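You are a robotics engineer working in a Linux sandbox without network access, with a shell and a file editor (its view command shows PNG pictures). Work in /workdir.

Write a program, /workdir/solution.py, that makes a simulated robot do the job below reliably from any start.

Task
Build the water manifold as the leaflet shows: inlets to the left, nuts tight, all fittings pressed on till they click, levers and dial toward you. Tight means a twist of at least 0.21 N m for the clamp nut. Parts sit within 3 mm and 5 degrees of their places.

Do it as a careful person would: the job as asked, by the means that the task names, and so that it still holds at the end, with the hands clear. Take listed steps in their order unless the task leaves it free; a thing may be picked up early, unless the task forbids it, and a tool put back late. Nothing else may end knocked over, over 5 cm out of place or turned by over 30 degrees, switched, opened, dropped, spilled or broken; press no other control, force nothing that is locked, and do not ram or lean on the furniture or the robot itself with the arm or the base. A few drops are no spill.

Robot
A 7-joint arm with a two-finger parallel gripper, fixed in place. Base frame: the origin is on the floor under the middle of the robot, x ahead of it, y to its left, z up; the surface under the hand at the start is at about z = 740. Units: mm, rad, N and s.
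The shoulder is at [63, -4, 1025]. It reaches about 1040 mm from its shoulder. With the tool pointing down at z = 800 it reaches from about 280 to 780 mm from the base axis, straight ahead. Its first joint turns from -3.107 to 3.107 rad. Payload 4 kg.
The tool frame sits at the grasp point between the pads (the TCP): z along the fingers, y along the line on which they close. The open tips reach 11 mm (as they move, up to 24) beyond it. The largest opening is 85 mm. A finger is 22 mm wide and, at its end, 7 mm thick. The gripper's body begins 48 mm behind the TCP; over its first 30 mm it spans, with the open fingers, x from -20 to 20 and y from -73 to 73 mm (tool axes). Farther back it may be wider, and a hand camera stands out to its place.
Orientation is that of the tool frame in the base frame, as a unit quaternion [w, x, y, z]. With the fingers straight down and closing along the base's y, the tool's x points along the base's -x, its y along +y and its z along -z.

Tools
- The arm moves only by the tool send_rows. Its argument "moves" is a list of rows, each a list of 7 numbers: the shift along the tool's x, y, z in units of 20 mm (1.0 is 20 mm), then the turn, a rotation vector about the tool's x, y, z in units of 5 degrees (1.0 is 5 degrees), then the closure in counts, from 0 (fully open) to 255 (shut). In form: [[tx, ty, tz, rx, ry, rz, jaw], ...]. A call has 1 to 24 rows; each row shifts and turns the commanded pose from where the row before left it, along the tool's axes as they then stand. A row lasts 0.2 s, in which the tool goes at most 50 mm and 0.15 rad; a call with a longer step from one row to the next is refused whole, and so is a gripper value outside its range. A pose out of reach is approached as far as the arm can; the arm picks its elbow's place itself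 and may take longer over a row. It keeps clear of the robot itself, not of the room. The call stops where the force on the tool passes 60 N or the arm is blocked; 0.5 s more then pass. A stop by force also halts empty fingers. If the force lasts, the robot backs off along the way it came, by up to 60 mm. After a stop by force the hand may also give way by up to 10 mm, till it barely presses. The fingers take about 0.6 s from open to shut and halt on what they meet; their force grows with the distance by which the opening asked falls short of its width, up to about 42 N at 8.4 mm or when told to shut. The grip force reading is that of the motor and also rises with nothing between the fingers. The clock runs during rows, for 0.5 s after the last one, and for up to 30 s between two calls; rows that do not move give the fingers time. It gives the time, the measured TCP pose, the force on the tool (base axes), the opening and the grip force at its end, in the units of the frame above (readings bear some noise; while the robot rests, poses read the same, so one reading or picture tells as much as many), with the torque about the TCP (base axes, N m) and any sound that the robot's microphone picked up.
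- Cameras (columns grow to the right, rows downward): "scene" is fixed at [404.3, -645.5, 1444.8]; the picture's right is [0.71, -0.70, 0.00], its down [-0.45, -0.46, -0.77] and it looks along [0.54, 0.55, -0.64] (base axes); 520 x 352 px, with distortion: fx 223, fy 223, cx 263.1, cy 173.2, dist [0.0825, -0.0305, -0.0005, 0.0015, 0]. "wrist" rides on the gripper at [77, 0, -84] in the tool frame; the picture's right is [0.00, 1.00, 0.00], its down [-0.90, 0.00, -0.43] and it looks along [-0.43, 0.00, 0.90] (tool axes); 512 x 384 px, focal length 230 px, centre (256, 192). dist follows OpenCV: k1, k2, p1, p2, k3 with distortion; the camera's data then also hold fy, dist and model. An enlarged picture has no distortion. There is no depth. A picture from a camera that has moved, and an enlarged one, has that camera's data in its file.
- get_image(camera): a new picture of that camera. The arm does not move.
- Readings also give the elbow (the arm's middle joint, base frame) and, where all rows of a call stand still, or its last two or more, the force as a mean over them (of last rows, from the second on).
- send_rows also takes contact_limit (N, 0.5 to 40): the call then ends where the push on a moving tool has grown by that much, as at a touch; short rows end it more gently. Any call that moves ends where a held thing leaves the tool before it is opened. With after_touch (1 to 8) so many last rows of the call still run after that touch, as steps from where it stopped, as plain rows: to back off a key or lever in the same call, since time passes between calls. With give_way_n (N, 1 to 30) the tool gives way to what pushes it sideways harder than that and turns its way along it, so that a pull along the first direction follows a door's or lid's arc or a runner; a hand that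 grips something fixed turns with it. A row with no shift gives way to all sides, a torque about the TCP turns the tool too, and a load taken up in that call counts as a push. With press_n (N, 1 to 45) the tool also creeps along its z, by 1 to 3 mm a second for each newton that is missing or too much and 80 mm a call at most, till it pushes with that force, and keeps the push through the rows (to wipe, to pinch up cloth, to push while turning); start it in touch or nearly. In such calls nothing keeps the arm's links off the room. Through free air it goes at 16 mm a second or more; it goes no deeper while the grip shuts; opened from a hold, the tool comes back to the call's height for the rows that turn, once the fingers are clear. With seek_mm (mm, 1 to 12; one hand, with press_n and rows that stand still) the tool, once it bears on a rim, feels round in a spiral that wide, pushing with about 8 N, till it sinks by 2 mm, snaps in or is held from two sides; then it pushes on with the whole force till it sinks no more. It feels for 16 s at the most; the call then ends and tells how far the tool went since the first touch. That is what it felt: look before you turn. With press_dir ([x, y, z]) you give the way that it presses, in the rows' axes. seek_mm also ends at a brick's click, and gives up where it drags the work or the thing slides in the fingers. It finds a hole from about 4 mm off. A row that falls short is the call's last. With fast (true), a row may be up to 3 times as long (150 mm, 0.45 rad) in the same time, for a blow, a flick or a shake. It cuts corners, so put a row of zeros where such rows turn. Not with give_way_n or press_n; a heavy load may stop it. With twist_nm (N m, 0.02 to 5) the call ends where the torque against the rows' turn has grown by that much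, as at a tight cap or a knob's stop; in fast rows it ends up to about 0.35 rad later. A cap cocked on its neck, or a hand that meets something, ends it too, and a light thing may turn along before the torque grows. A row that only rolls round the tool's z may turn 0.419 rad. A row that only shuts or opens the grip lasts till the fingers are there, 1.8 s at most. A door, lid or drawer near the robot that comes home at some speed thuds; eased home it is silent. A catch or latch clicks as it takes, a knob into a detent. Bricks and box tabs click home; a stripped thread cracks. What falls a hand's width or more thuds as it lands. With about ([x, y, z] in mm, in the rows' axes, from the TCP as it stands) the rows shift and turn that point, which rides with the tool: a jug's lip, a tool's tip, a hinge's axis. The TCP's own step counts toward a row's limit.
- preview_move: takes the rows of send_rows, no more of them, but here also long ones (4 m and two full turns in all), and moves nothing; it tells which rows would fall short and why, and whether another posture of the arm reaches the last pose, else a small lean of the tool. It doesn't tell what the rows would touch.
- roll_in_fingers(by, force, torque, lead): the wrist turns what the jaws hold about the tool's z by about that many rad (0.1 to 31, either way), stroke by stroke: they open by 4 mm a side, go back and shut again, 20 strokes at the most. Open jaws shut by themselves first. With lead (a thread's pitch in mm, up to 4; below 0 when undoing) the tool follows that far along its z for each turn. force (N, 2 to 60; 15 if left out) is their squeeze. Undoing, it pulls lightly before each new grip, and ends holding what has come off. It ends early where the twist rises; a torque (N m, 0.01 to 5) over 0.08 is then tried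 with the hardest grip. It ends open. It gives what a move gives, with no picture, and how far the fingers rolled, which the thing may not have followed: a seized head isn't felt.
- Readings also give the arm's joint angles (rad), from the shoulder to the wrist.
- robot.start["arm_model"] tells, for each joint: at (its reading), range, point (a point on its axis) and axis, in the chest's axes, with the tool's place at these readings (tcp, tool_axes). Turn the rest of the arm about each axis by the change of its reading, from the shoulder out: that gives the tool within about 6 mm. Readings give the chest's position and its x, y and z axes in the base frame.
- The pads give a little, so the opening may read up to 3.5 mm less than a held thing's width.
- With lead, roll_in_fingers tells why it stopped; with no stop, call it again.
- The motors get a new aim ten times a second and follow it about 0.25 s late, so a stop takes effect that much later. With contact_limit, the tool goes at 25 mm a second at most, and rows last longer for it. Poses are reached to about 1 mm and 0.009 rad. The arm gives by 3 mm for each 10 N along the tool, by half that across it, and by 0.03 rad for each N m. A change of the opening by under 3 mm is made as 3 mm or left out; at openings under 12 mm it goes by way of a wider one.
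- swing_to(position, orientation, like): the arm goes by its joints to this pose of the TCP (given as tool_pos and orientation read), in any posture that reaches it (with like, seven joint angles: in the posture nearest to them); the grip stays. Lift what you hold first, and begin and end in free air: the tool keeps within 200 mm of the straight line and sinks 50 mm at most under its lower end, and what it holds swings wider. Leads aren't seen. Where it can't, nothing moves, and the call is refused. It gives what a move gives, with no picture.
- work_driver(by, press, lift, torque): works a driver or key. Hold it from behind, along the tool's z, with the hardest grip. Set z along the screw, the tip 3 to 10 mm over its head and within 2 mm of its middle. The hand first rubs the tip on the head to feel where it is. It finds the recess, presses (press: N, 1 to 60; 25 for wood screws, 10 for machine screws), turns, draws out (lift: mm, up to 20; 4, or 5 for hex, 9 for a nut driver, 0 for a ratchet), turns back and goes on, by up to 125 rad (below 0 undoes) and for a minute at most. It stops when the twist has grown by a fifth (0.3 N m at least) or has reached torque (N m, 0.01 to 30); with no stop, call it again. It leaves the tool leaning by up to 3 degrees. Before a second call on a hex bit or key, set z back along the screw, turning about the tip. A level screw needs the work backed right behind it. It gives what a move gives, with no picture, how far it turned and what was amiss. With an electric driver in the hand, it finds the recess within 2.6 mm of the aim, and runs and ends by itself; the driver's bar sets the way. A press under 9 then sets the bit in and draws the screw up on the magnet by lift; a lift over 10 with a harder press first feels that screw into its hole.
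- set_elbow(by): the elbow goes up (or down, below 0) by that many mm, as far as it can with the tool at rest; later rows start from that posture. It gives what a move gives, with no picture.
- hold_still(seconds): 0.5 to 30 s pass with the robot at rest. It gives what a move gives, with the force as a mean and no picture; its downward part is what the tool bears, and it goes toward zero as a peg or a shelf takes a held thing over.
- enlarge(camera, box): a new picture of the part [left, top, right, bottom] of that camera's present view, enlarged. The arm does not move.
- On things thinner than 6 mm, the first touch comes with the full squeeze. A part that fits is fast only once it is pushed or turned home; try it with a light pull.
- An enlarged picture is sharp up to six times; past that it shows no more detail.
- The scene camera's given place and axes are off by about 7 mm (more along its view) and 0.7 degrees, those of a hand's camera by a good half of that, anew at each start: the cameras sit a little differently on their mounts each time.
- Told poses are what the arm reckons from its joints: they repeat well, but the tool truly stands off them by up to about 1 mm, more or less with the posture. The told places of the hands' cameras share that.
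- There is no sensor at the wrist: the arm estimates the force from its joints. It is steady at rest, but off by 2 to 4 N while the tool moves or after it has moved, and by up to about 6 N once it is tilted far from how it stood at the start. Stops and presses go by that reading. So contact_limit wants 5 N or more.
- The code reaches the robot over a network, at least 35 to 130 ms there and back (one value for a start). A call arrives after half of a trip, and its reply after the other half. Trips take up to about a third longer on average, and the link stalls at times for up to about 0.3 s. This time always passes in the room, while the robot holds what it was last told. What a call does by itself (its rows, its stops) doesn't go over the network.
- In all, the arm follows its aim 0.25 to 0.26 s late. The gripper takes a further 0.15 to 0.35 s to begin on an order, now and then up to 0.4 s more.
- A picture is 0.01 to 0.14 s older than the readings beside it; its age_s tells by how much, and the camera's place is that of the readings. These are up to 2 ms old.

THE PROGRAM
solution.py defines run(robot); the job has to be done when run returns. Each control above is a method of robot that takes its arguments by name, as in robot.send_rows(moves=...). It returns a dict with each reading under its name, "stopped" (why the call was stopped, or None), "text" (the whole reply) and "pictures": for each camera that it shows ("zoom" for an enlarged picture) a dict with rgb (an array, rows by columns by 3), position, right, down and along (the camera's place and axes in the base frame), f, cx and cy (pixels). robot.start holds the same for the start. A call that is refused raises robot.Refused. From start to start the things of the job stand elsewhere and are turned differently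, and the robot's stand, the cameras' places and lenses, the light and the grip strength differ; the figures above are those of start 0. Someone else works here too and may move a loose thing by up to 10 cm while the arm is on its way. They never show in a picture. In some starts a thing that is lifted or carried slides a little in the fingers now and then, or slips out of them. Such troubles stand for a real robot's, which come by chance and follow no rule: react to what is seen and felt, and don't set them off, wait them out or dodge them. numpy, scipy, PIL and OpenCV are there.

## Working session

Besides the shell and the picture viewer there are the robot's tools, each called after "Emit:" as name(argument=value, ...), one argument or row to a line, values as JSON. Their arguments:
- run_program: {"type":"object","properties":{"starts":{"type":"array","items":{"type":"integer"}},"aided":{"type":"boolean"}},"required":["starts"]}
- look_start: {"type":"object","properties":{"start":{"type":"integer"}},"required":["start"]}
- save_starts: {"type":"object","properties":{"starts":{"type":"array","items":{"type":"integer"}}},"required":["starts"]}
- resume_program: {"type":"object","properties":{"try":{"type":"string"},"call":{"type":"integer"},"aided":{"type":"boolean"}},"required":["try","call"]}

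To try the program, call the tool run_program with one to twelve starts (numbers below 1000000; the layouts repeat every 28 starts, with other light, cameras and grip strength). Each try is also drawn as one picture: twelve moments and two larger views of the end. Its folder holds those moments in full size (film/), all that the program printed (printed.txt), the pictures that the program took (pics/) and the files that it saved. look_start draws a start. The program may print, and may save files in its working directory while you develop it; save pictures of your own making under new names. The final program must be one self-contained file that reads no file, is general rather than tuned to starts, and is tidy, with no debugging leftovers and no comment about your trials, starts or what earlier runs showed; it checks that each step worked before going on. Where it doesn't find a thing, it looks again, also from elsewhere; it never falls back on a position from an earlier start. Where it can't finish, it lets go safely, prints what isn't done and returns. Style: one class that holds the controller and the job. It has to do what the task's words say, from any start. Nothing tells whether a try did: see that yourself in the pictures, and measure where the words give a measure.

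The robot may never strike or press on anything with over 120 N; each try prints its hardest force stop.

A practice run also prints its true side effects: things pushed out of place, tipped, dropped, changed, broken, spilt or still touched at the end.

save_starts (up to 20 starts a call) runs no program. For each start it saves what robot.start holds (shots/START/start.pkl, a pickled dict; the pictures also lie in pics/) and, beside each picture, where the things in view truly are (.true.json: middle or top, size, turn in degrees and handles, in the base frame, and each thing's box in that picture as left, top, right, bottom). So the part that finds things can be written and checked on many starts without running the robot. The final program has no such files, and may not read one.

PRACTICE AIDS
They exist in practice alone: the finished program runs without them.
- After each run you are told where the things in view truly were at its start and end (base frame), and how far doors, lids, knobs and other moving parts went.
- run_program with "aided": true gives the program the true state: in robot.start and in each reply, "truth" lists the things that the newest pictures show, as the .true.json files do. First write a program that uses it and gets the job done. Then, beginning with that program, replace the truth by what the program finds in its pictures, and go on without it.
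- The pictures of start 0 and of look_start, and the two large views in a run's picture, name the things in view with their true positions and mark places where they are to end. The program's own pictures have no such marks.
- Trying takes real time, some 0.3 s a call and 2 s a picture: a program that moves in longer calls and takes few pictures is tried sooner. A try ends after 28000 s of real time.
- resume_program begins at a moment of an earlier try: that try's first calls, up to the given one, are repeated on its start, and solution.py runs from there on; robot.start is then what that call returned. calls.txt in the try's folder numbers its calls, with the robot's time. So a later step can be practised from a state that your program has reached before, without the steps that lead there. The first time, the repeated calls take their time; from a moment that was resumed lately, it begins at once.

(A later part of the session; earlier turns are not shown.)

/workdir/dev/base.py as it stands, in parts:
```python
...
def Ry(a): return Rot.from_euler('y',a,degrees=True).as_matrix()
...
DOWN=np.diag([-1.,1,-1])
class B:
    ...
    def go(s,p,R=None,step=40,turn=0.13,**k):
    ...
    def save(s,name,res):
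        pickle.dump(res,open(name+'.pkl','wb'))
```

```bash
cd /workdir; ls -R runs/004_start0; cat runs/004_start0/calls.txt; head -c 600 runs/004_start0/printed.txt; cat > dev/mont.py <<'E'
import sys
from PIL import Image, ImageDraw
def mont(files,cols,out='/tmp/a.png',scale=1):
    ims=[Image.open(f).convert('RGB') for f in files]
    if scale!=1: ims=[m.resize((int(m.width*scale),int(m.height*scale)),Image.LANCZOS) for m in ims]
    w=max(m.width for m in ims);h=max(m.height for m in ims)
    W=Image.new('RGB',(w*cols,h*((len(ims)+cols-1)//cols)))
    for i,m in enumerate(ims):
        ImageDraw.Draw(m).text((3,3),files[i].split('/')[-1],fill=(255,255,0))
        W.paste(m,(w*(i%cols),h*(i//cols)))
    W.save(out)
if __name__=='__main__':
    mont(sys.argv[3:],int(sys.argv[1]),scale=float(sys.argv[2]))
E
python3 dev/mont.py 3 1 runs/004_start0/pics/00[1-9]*.png
```

```text
runs/004_start0:
calls.txt
film
film.png
pics
printed.txt
solution.py

runs/004_start0/film:
00_0s.png
01_0s.png
02_0s.png
03_0s.png
04_0s.png
05_0s.png
06_3s.png
07_3s.png
08_3s.png
09_3s.png
10_3s.png
11_3s.png

runs/004_start0/pics:
000_scene.json
000_scene.png
000_wrist.json
000_wrist.png
002_wrist.json
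002_wrist.png
003_zoom.json
003_zoom.png
004_zoom.json
004_zoom.png
005_zoom.json
005_zoom.png
006_zoom.json
006_zoom.png
007_zoom.json
007_zoom.png
1 2.4 s send_rows
2 2.4 s get_image
3 2.5 s enlarge
4 2.6 s enlarge
5 2.7 s enlarge
6 2.8 s enlarge
7 2.9 s enlarge
['Refused', 'start']
[{'name': 'red manifold bar', 'centre': [625.0, 53.0, 762.0], 'size': [362.0, 32.0, 45.0], 'yaw': -90.0, 'tilt': 0, 'foot_top_z': [740.0, 785.0]}, {'name': 'blue manifold bar', 'centre': [568.0, 53.0, 762.0], 'size': [362.0, 32.0, 45.0], 'yaw': -90.0, 'tilt': 0, 'foot_top_z': [740.0, 785.0]}, {'name': 'clamp strap', 'centre': [578.0, 359.0, 745.0], 'size': [144.0, 22.0, 10.0], 'yaw': -48.0, 'tilt': 0, 'foot_top_z': [740.0, 750.0]}, {'name': 'clamp strap', 'centre': [577.0, -201.0, 745.0], 'size': [144.0, 22.0, 10.0], 'yaw': -177.0, 'tilt': 0, 'foot_top_z': [740.0, 750.0]},
```

View /tmp/a.png

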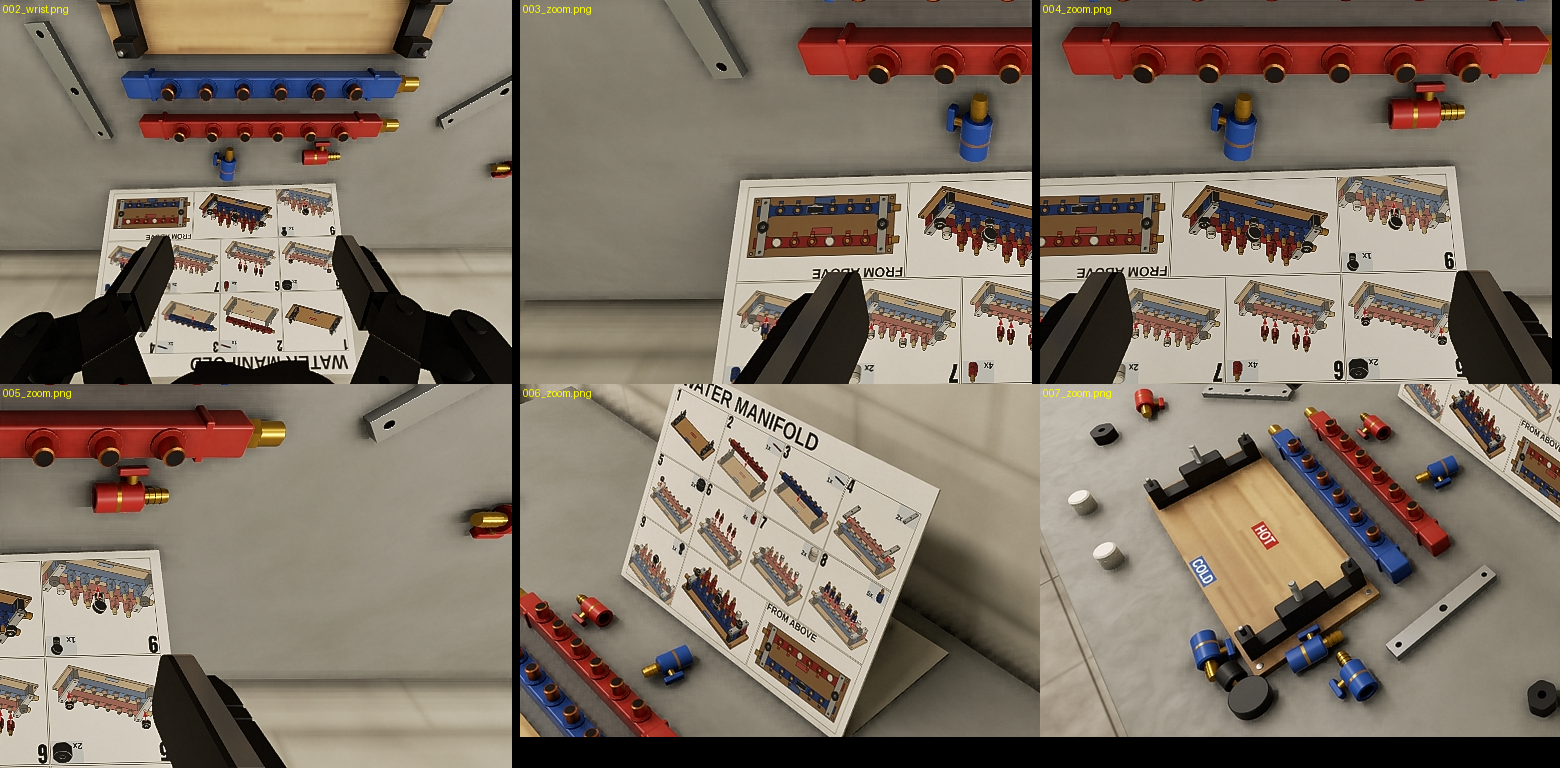

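View /workdir/runs/004_start0/film.png

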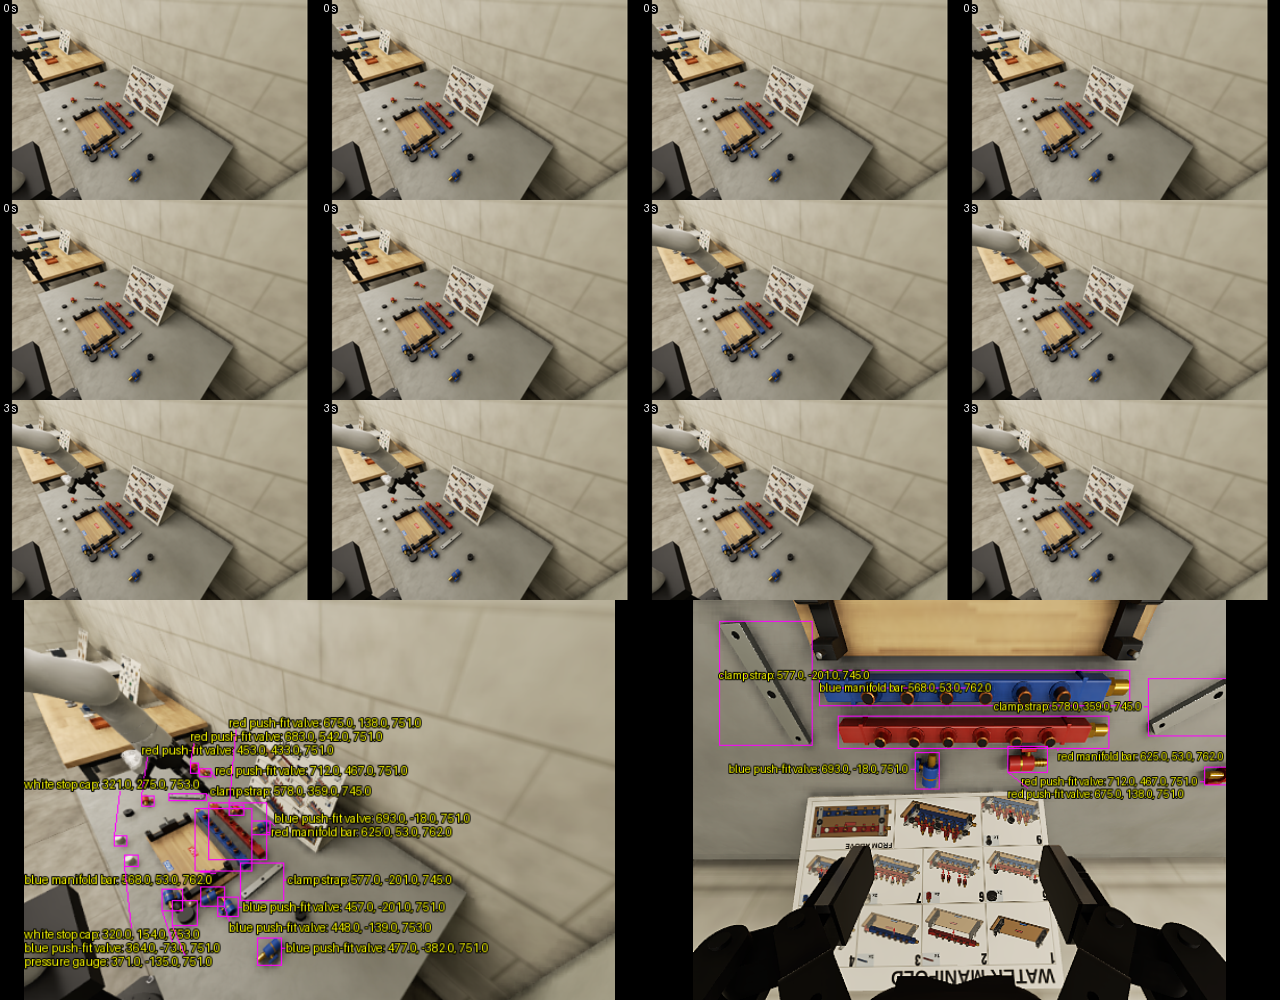

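```bash
cd /workdir; cat dev/base.py > solution.py; cat >> solution.py <<'E'
def run(robot):
    b=B(robot)
    R=DOWN@Ry(-40)
    r=b.go([640,25,1040],R)
    r=robot.get_image(camera='wrist')
    R=DOWN@Ry(-50)
    r=b.go([640,25,1080],R)
    r=robot.get_image(camera='wrist')
    for y in (190,110,30):
      for x in (290,220,150,80):
        r=robot.enlarge(camera='wrist',box=[x,y,x+120,y+90])
    # board
    r=b.go([500,30,1000],DOWN@Ry(-10))
    r=b.go([450,180,880],DOWN)
    r=robot.get_image(camera='wrist')
    r=robot.enlarge(camera='wrist',box=[128,40,384,232])
    r=b.go([450,-60,880],DOWN)
    r=robot.get_image(camera='wrist')
    r=robot.enlarge(camera='wrist',box=[128,40,384,232])
E
```

```text
(no output)
```

Emit:
run_program(
  starts=[0],
)

```text
start 0: the program ran to its end; ended at 13 s after 23 calls; force stops 0; side effects: none; picture: runs/005_start0/film.png
truly, at the start (base frame, mm): red manifold bar middle [625.0, 53.0, 762.0], turned -90.0 degrees; blue manifold bar middle [568.0, 53.0, 762.0], turned -90.0 degrees; clamp strap middle [578.0, 359.0, 745.0], turned -48.0 degrees; clamp strap middle [577.0, -201.0, 745.0], turned -177.0 degrees; red push-fit valve middle [453.0, 433.0, 751.0], turned -12.0 degrees; red push-fit valve middle [683.0, 542.0, 751.0], turned -56.0 degrees; white stop cap middle [321.0, 275.0, 753.0], turned -38.0 degrees; red push-fit valve middle [712.0, 467.0, 751.0], turned 0.0 degrees; red push-fit valve middle [675.0, 138.0, 751.0], turned -178.0 degrees; white stop cap middle [320.0, 154.0, 753.0], turned -30.0 degrees; blue push-fit valve middle [457.0, -201.0, 751.0], turned 180.0 degrees; blue push-fit valve middle [693.0, -18.0, 751.0], turned -100.0 degrees; blue push-fit valve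 middle [364.0, -73.0, 751.0], turned -8.0 degrees; pressure gauge middle [371.0, -135.0, 751.0], turned 8.0 degrees; blue push-fit valve middle [477.0, -382.0, 751.0], turned -92.0 degrees; blue push-fit valve middle [448.0, -139.0, 753.0], turned -98.0 degrees
truly, at the end (base frame, mm): red manifold bar middle [625.0, 53.0, 762.0], turned -90.0 degrees; blue manifold bar middle [568.0, 53.0, 762.0], turned -90.0 degrees; clamp strap middle [578.0, 359.0, 745.0], turned -48.0 degrees; clamp strap middle [577.0, -201.0, 745.0], turned -177.0 degrees; red push-fit valve middle [683.0, 542.0, 751.0], turned -56.0 degrees; white stop cap middle [321.0, 275.0, 753.0], turned -38.0 degrees; red push-fit valve middle [712.0, 467.0, 751.0], turned 0.0 degrees; red push-fit valve middle [675.0, 138.0, 751.0], turned -178.0 degrees; white stop cap middle [320.0, 154.0, 753.0], turned -30.0 degrees; blue push-fit valve middle [457.0, -201.0, 751.0], turned 180.0 degrees; blue push-fit valve middle [693.0, -18.0, 751.0], turned -100.0 degrees; blue push-fit valve middle [364.0, -73.0, 751.0], turned -8.0 degrees; pressure gauge middle [371.0, -135.0, 751.0], turned 8.0 degrees; blue push-fit valve middle [477.0, -382.0, 751.0], turned -92.0 degrees; blue push-fit valve middle [448.0, -139.0, 753.0], turned -98.0 degrees; clamp nut middle [590.0, -363.0, 749.0], turned 145.0 degrees
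go [ 640   25 1040] -> [ 639.9   25.9 1040.2] err [-0.11 -0.01  0.04] None [0.1, 0.2, 0.2] [0.016, 0.26, -0.061, 1.824, 0.171, 0.365, 2.936] []
go [ 640   25 1080] -> [ 640.2   23.4 1079.1] err [ 0.1  -0.2  -0.05] None [1.6, 0.1, 0.8] [-0.009, 0.18, -0.082, 1.927, 0.368, 0.178, 2.742] []
go [ 500   30 1000] -> [ 500.3   30.4 1000.4] err [ 0.11  0.55 -0.01] None [0.5, 0.0, 0.7] [-0.152, 0.253, -0.286, 1.749, 0.11, 0.97, 2.969] []
go [450 180 880] -> [449.7 179.5 879.7] err [-0.11 -0.34  0.  ] None [-1.1, 0.8, 0.8] [0.223, 0.506, -0.293, 1.805, 0.183, 0.864, 2.541] []
go [450 -60 880] -> [449.4 -58.7 879.5] err [ 0.11 -0.23  0.  ] None [-1.0, 0.4, 0.3] [-0.583, 0.496, -0.597, 1.915, 0.365, 0.845, 2.936] []
```

```bash
cd /workdir; ls runs/005_start0/pics/*.png; python3 dev/mont.py 3 1 runs/005_start0/pics/002*.png runs/005_start0/pics/004*.png runs/005_start0/pics/019*.png runs/005_start0/pics/02[0-3]*.png; cp /tmp/a.png /tmp/b.png;  python3 dev/mont.py 4 1 $(ls -r runs/005_start0/pics/0{05,06,07,08,09,10,11,12,13,14,15,16}*.png); python3 -c "
from PIL import Image
Image.open('/tmp/a.png').rotate(180).save('/tmp/a.png')"
```

```text
runs/005_start0/pics/000_scene.png
runs/005_start0/pics/000_wrist.png
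runs/005_start0/pics/002_wrist.png
runs/005_start0/pics/005_wrist.png
runs/005_start0/pics/006_zoom.png
runs/005_start0/pics/007_zoom.png
runs/005_start0/pics/008_zoom.png
runs/005_start0/pics/009_zoom.png
runs/005_start0/pics/010_zoom.png
runs/005_start0/pics/011_zoom.png
runs/005_start0/pics/012_zoom.png
runs/005_start0/pics/013_zoom.png
runs/005_start0/pics/014_zoom.png
runs/005_start0/pics/015_zoom.png
runs/005_start0/pics/016_zoom.png
runs/005_start0/pics/017_zoom.png
runs/005_start0/pics/021_wrist.png
runs/005_start0/pics/022_zoom.png
runs/005_start0/pics/024_wrist.png
runs/005_start0/pics/025_zoom.pngTraceback (most recent call last):
  File "/workdir/dev/mont.py", line 13, in <module>
    mont(sys.argv[3:],int(sys.argv[1]),scale=float(sys.argv[2]))
    ~~~~^^^^^^^^^^^^^^^^^^^^^^^^^^^^^^^^^^^^^^^^^^^^^^^^^^^^^^^^
  File "/workdir/dev/mont.py", line 4, in mont
    ims=[Image.open(f).convert('RGB') for f in files]
         ~~~~~~~~~~^^^
    fp = builtins.open(filename, "rb")
FileNotFoundError: [Errno 2] No such file or directory: 'runs/005_start0/pics/004*.png'
```

View /tmp/a.png

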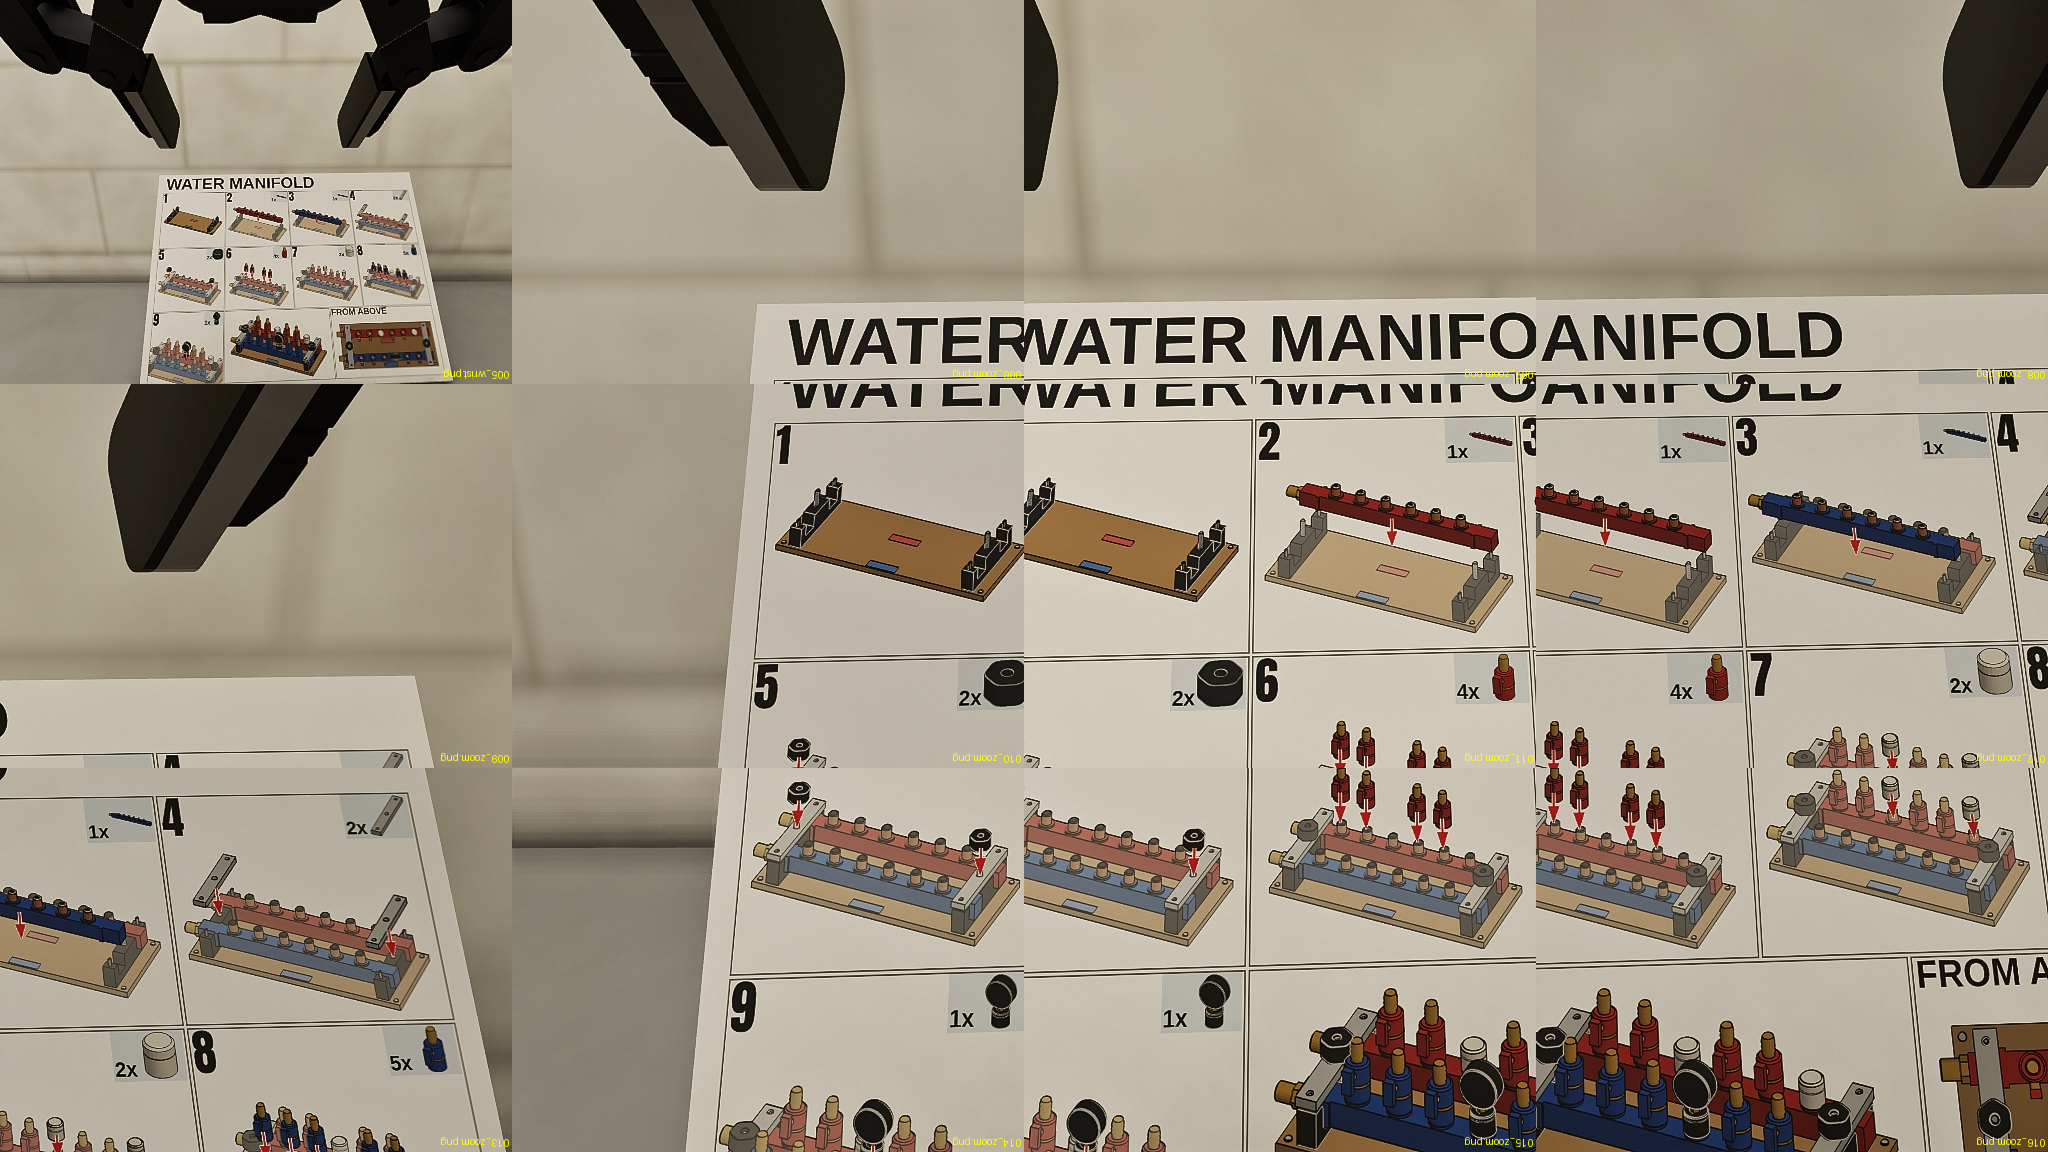

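View /tmp/b.png

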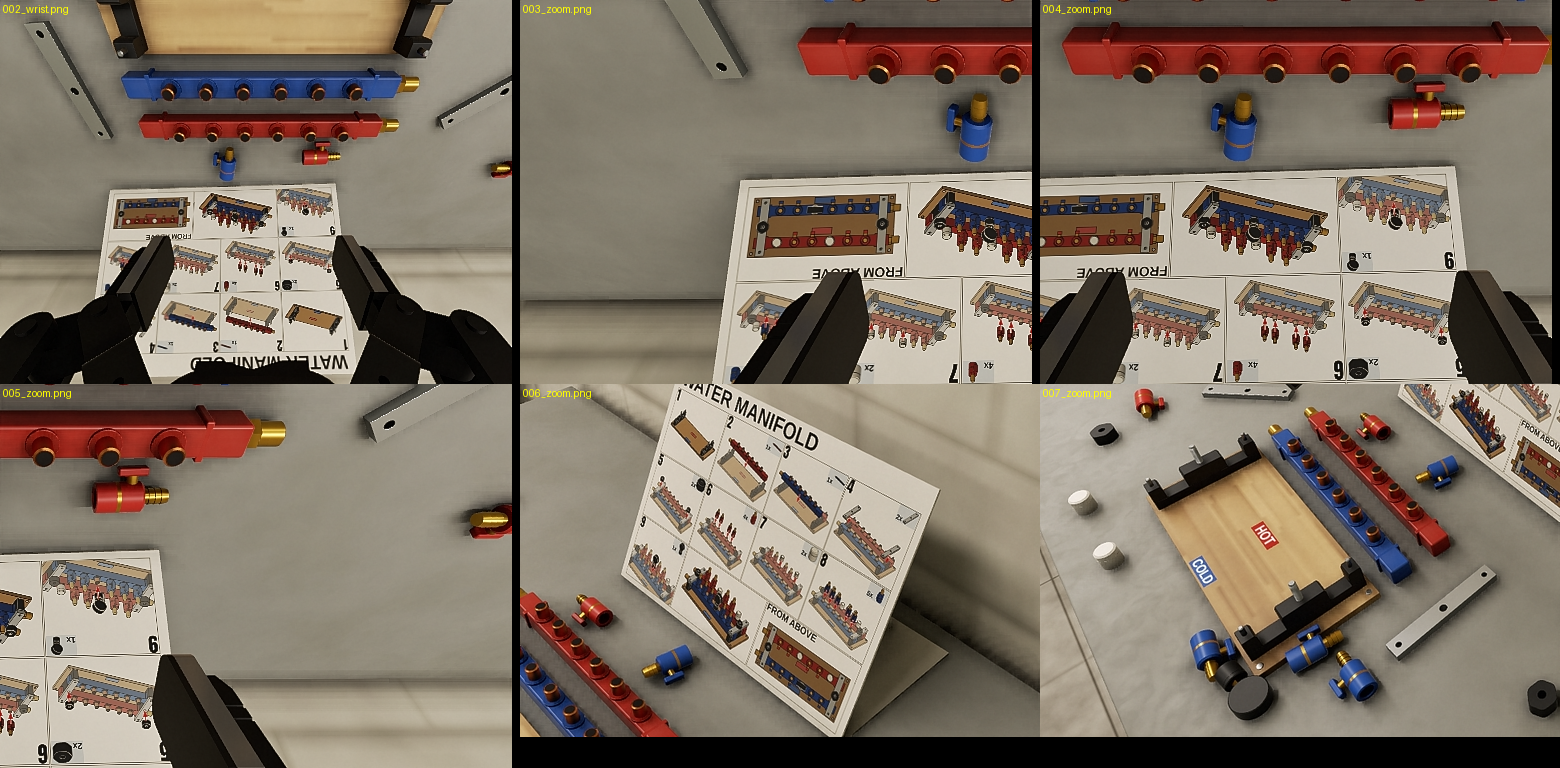

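```bash
cd /workdir; python3 dev/mont.py 2 1.8 runs/005_start0/pics/017*.png runs/005_start0/pics/02[0-5]*.png runs/005_start0/pics/002*.png
```

```text
(no output)
```

View /tmp/a.png

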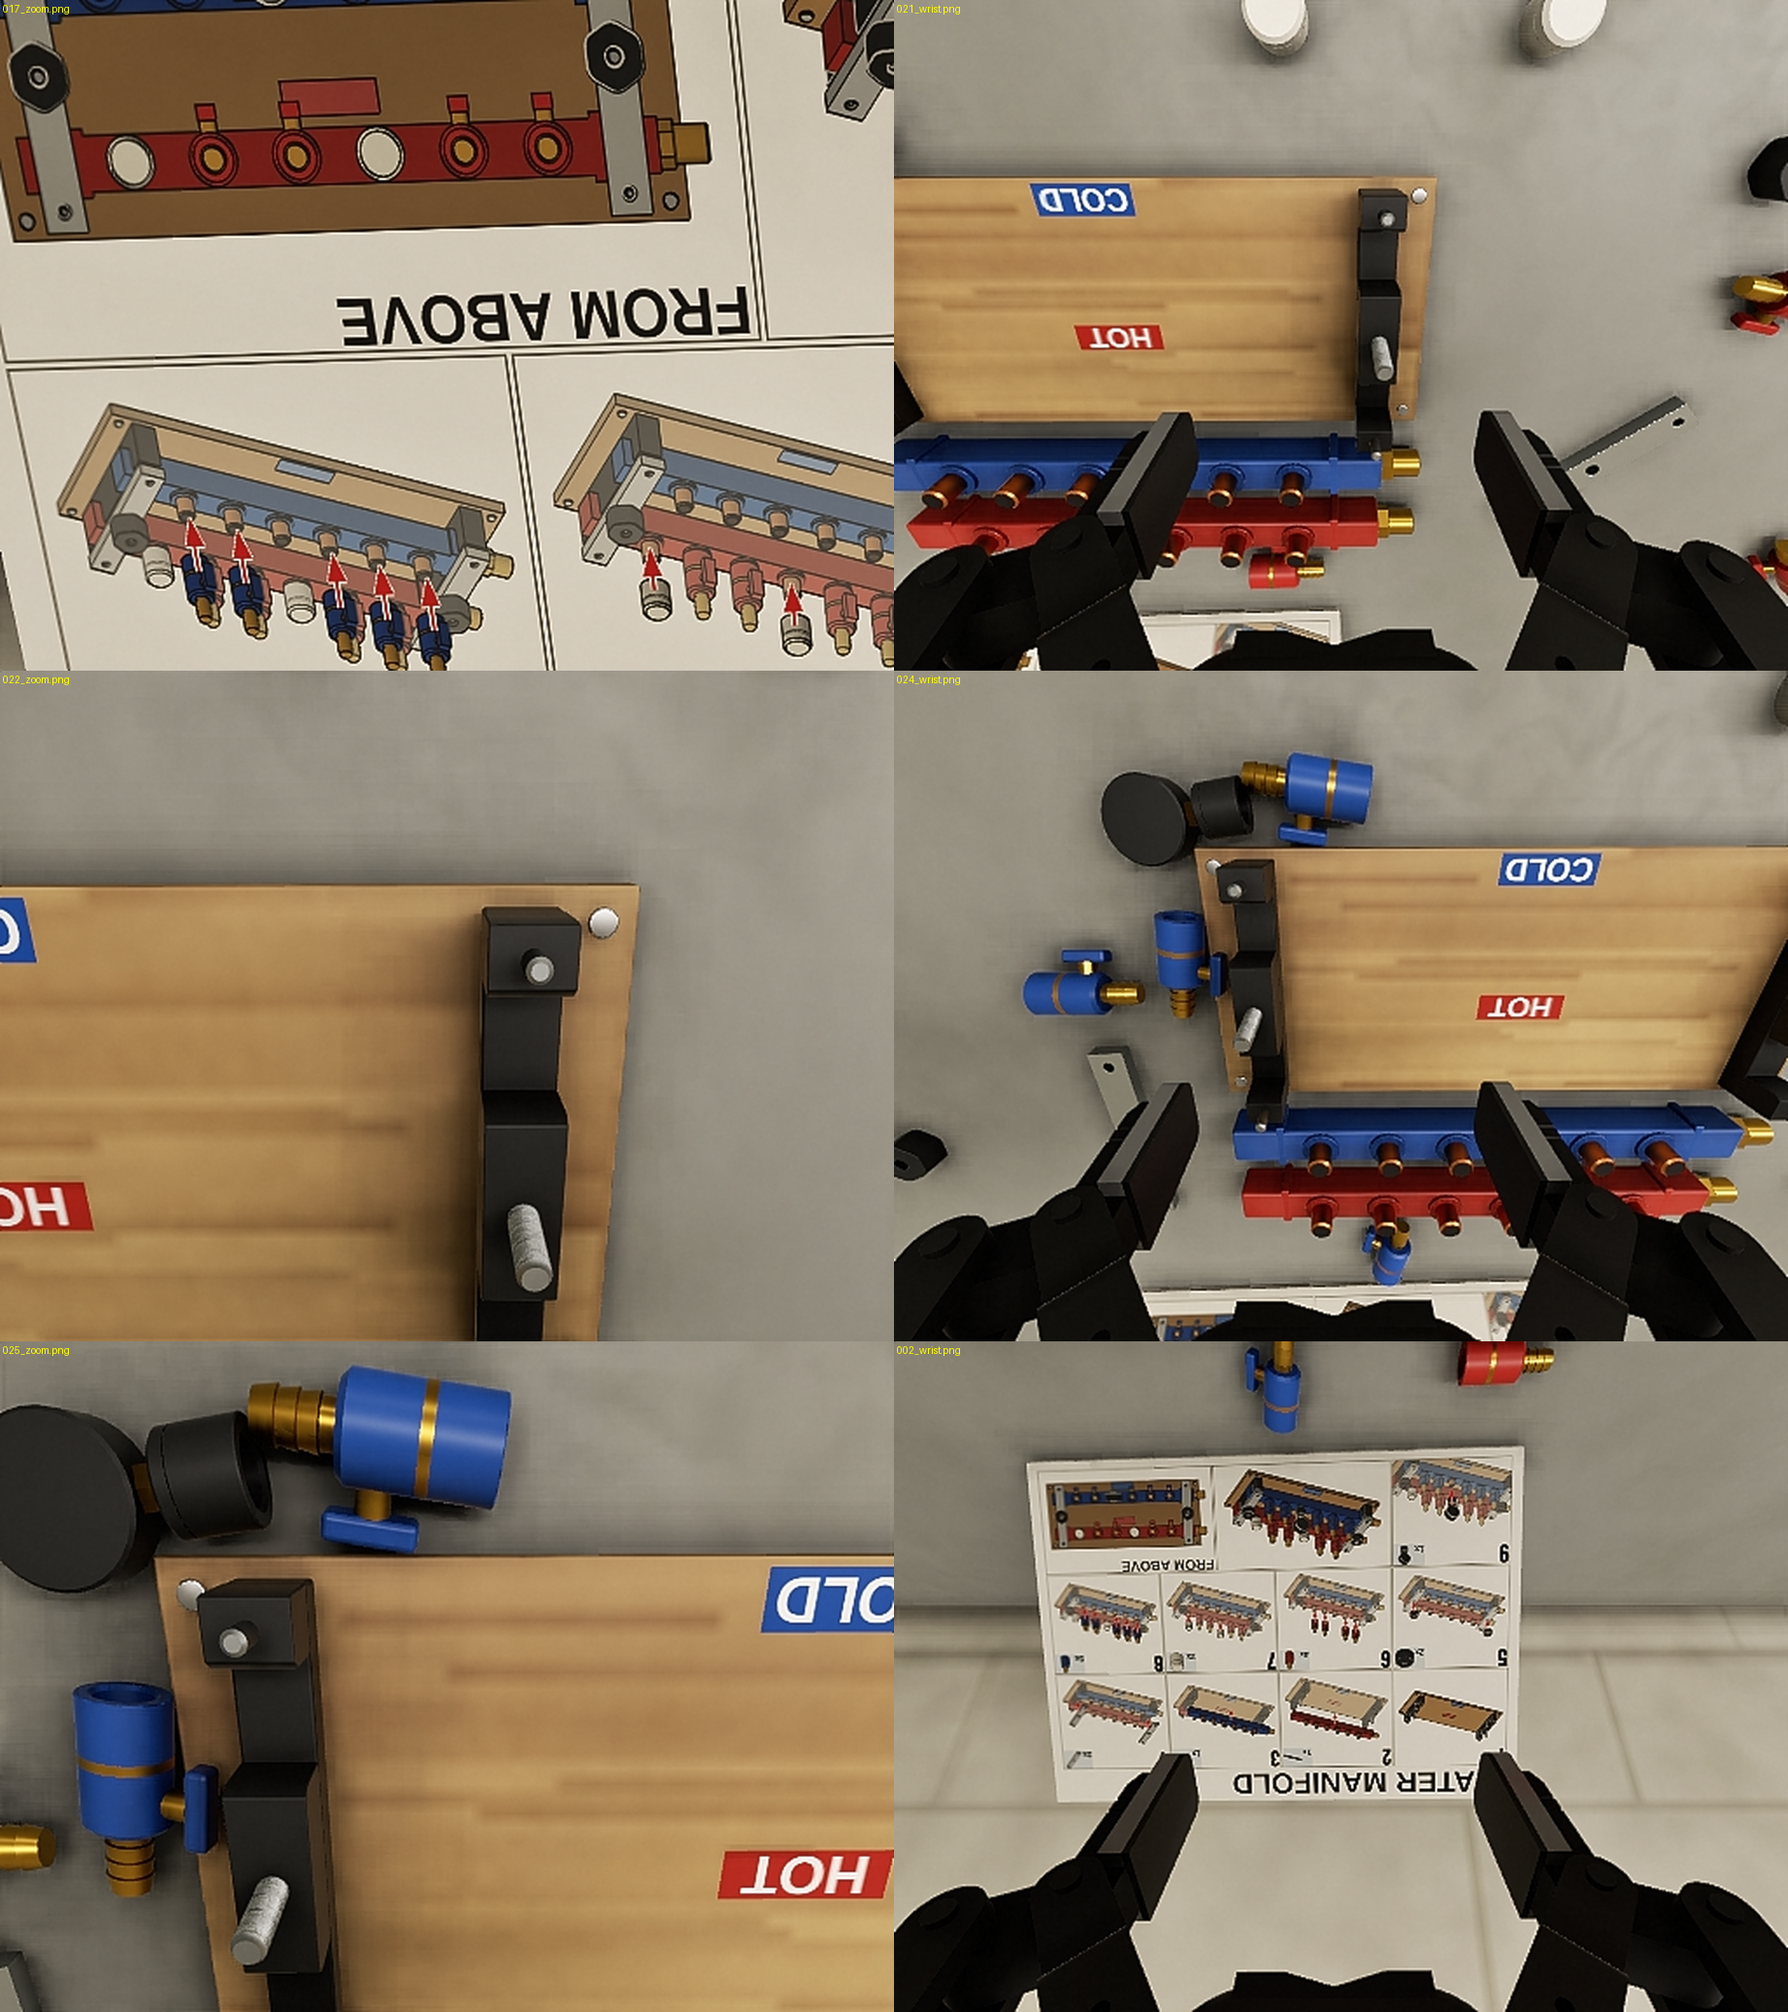

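```bash
cd /workdir; cat > dev/lay.py <<'E'
import json,pickle,sys,glob
import numpy as np, cv2
tiles=[]
def proj(c,P):
    d=P-c['position']; z=d@c['along']; x=d@c['right']/z; y=d@c['down']/z
    if 'dist' in c:
        k1,k2,p1,p2,k3=c['dist']; r=x*x+y*y; g=1+k1*r+k2*r*r+k3*r**3
        bad=r>2.5
        x,y=x*g+2*p1*x*y+p2*(r+2*x*x),y*g+p1*(r+2*y*y)+2*p2*x*y
        x=np.where(bad,99,x)
    return c['cx']+c['f']*x,c['cy']+c.get('fy',c['f'])*y
for s in range(28):
    d=pickle.load(open(f'shots/{s}/start.pkl','rb'))
    th={}
    for c in ('scene','wrist'):
        for t in json.load(open(f'shots/{s}/pics/000_{c}.true.json'))['things']:
            th[(t['name'],tuple(t['centre']))]=t
    X,Y=np.meshgrid(np.arange(1100,-200,-3.),np.arange(1000,-1000,-3.),indexing='ij')
    P=np.stack([X,Y,X*0+745],-1)
    u,v=proj(d['pictures']['scene'],P)
    im=cv2.remap(d['pictures']['scene']['rgb'],u.astype('f4'),v.astype('f4'),cv2.INTER_CUBIC)
    cv2.circle(im,(333,367),260,(255,255,0),1);cv2.circle(im,(333,367),93,(255,255,0),1)
    cv2.putText(im,str(s),(5,25),0,0.9,(255,0,255),2)
    tiles.append(im[:,50:-50])
    far=sorted([(round(np.hypot(*t['centre'][:2])),t['name'][:9]) for t in th.values()])
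    odd=[(t['name'],t['centre'],t['tilt']) for t in th.values() if (t['name'][-5:]=='valve' and (t['tilt']!=90 or t['centre'][2]!=751)) or ('gauge' in t['name'] and t['tilt']!=94) or (t['name'][-5:] not in('valve','gauge') and t['tilt']!=0)]
    print(s,len(th),far[0],far[-3:],[(t['name'][:3],t['centre'][:2],t['yaw']) for t in th.values() if 'bar' in t['name']],odd)
for k in range(2):
    T=tiles[k*14:k*14+14]+[tiles[0]*0]*2
    cv2.imwrite(f'/tmp/l{k}.png',np.vstack([np.hstack(T[i*4:i*4+4]) for i in range(4)])[...,::-1])
E
python3 dev/lay.py
```

```text
0 16 (355, 'white sto') [(693, 'blue push'), (851, 'red push-'), (872, 'red push-')] [('red', [625.0, 53.0], -90.0), ('blu', [568.0, 53.0], -90.0)] [('blue push-fit valve', [448.0, -139.0, 753.0], 90)]
1 16 (373, 'red push-') [(805, 'blue push'), (806, 'clamp str'), (853, 'clamp str')] [('red', [675.0, 3.0], -90.0), ('blu', [618.0, 3.0], -90.0)] []
2 16 (386, 'blue push') [(800, 'red push-'), (860, 'clamp str'), (913, 'red push-')] [('red', [678.0, 126.0], -89.0), ('blu', [622.0, 114.0], -88.0)] []
3 16 (339, 'white sto') [(705, 'clamp str'), (722, 'clamp str'), (730, 'red push-')] [('red', [625.0, -47.0], -90.0), ('blu', [560.0, -16.0], 94.0)] []
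4 16 (386, 'red push-') [(737, 'blue push'), (773, 'white sto'), (837, 'clamp str')] [('red', [487.0, 466.0], -46.0), ('blu', [464.0, 413.0], -46.0)] []
5 16 (349, 'blue push') [(719, 'blue push'), (736, 'pressure '), (800, 'red push-')] [('red', [624.0, 31.0], -90.0), ('blu', [571.0, 53.0], -90.0)] []
6 16 (448, 'pressure ') [(816, 'blue push'), (819, 'clamp str'), (877, 'red push-')] [('red', [475.0, 550.0], -45.0), ('blu', [435.0, 510.0], -45.0)] []
7 16 (364, 'blue push') [(728, 'red manif'), (746, 'clamp str'), (894, 'red push-')] [('red', [663.0, -300.0], 84.0), ('blu', [581.0, 82.0], -89.0)] [('blue push-fit valve', [364.0, 6.0, 753.0], 90)]
8 16 (334, 'red push-') [(715, 'clamp str'), (785, 'pressure '), (844, 'blue push')] [('red', [644.0, -46.0], -99.0), ('blu', [568.0, -47.0], -90.0)] []
9 16 (419, 'red push-') [(811, 'clamp str'), (883, 'blue push'), (888, 'blue push')] [('red', [577.0, 459.0], 131.0), ('blu', [481.0, 435.0], -42.0)] [('blue push-fit valve', [346.0, 255.0, 753.0], 90)]
10 16 (484, 'pressure ') [(787, 'red push-'), (792, 'blue push'), (822, 'red push-')] [('red', [578.0, 470.0], -45.0), ('blu', [462.0, 503.0], -48.0)] [('blue push-fit valve', [429.0, 229.0, 753.0], 90)]
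11 16 (475, 'blue push') [(851, 'white sto'), (906, 'red push-'), (929, 'red push-')] [('red', [767.0, 78.0], -104.0), ('blu', [673.0, 55.0], 91.0)] []
12 16 (343, 'red push-') [(736, 'blue push'), (802, 'blue push'), (871, 'clamp str')] [('red', [629.0, -41.0], -92.0), ('blu', [566.0, -71.0], -90.0)] []
13 16 (361, 'red manif') [(779, 'blue push'), (808, 'clamp str'), (827, 'white sto')] [('red', [327.0, 154.0], -95.0), ('blu', [595.0, 27.0], -86.0)] []
14 16 (333, 'red push-') [(774, 'blue push'), (810, 'blue push'), (901, 'clamp str')] [('red', [637.0, -182.0], -90.0), ('blu', [568.0, -197.0], -90.0)] []
15 16 (355, 'blue push') [(786, 'white sto'), (806, 'clamp str'), (924, 'red push-')] [('red', [578.0, 214.0], 95.0), ('blu', [315.0, 165.0], 89.0)] []
16 16 (332, 'white sto') [(722, 'blue push'), (735, 'blue push'), (746, 'clamp str')] [('red', [625.0, 3.0], -90.0), ('blu', [568.0, 3.0], -90.0)] []
17 16 (330, 'white sto') [(786, 'blue push'), (816, 'red push-'), (836, 'pressure ')] [('red', [618.0, -117.0], -90.0), ('blu', [568.0, -97.0], -90.0)] []
18 16 (410, 'red push-') [(723, 'red push-'), (832, 'clamp str'), (877, 'pressure ')] [('red', [519.0, 430.0], -43.0), ('blu', [470.0, 404.0], -45.0)] [('blue push-fit valve', [342.0, 245.0, 752.0], 90)]
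19 16 (343, 'blue push') [(747, 'red push-'), (782, 'red push-'), (831, 'clamp str')] [('red', [652.0, 162.0], 87.0), ('blu', [580.0, 93.0], -91.0)] []
20 16 (447, 'pressure ') [(764, 'clamp str'), (804, 'clamp str'), (832, 'red push-')] [('red', [417.0, 563.0], -51.0), ('blu', [385.0, 496.0], -46.0)] [('blue push-fit valve', [485.0, 276.0, 753.0], 90)]
21 16 (420, 'red push-') [(771, 'blue push'), (836, 'white sto'), (878, 'clamp str')] [('red', [545.0, 410.0], 134.0), ('blu', [505.0, 378.0], -45.0)] []
22 16 (429, 'red push-') [(801, 'clamp str'), (837, 'blue push'), (859, 'clamp str')] [('red', [492.0, 577.0], -36.0), ('blu', [491.0, 463.0], -43.0)] [('blue push-fit valve', [449.0, 216.0, 753.0], 90)]
23 16 (382, 'red push-') [(783, 'clamp str'), (788, 'blue push'), (827, 'clamp str')] [('red', [525.0, 491.0], -43.0), ('blu', [402.0, 489.0], -45.0)] []
24 16 (380, 'red push-') [(783, 'clamp str'), (802, 'blue push'), (845, 'clamp str')] [('red', [583.0, 415.0], -43.0), ('blu', [468.0, 411.0], -46.0)] []
25 16 (403, 'red push-') [(744, 'pressure '), (802, 'white sto'), (813, 'blue push')] [('red', [540.0, 431.0], -40.0), ('blu', [470.0, 404.0], -45.0)] []
26 16 (431, 'red push-') [(777, 'blue push'), (777, 'red push-'), (824, 'pressure ')] [('red', [546.0, 409.0], -45.0), ('blu', [506.0, 368.0], -45.0)] []
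27 16 (374, 'blue push') [(754, 'blue push'), (787, 'pressure '), (818, 'white sto')] [('red', [619.0, 22.0], -89.0), ('blu', [568.0, 3.0], -90.0)] []
```

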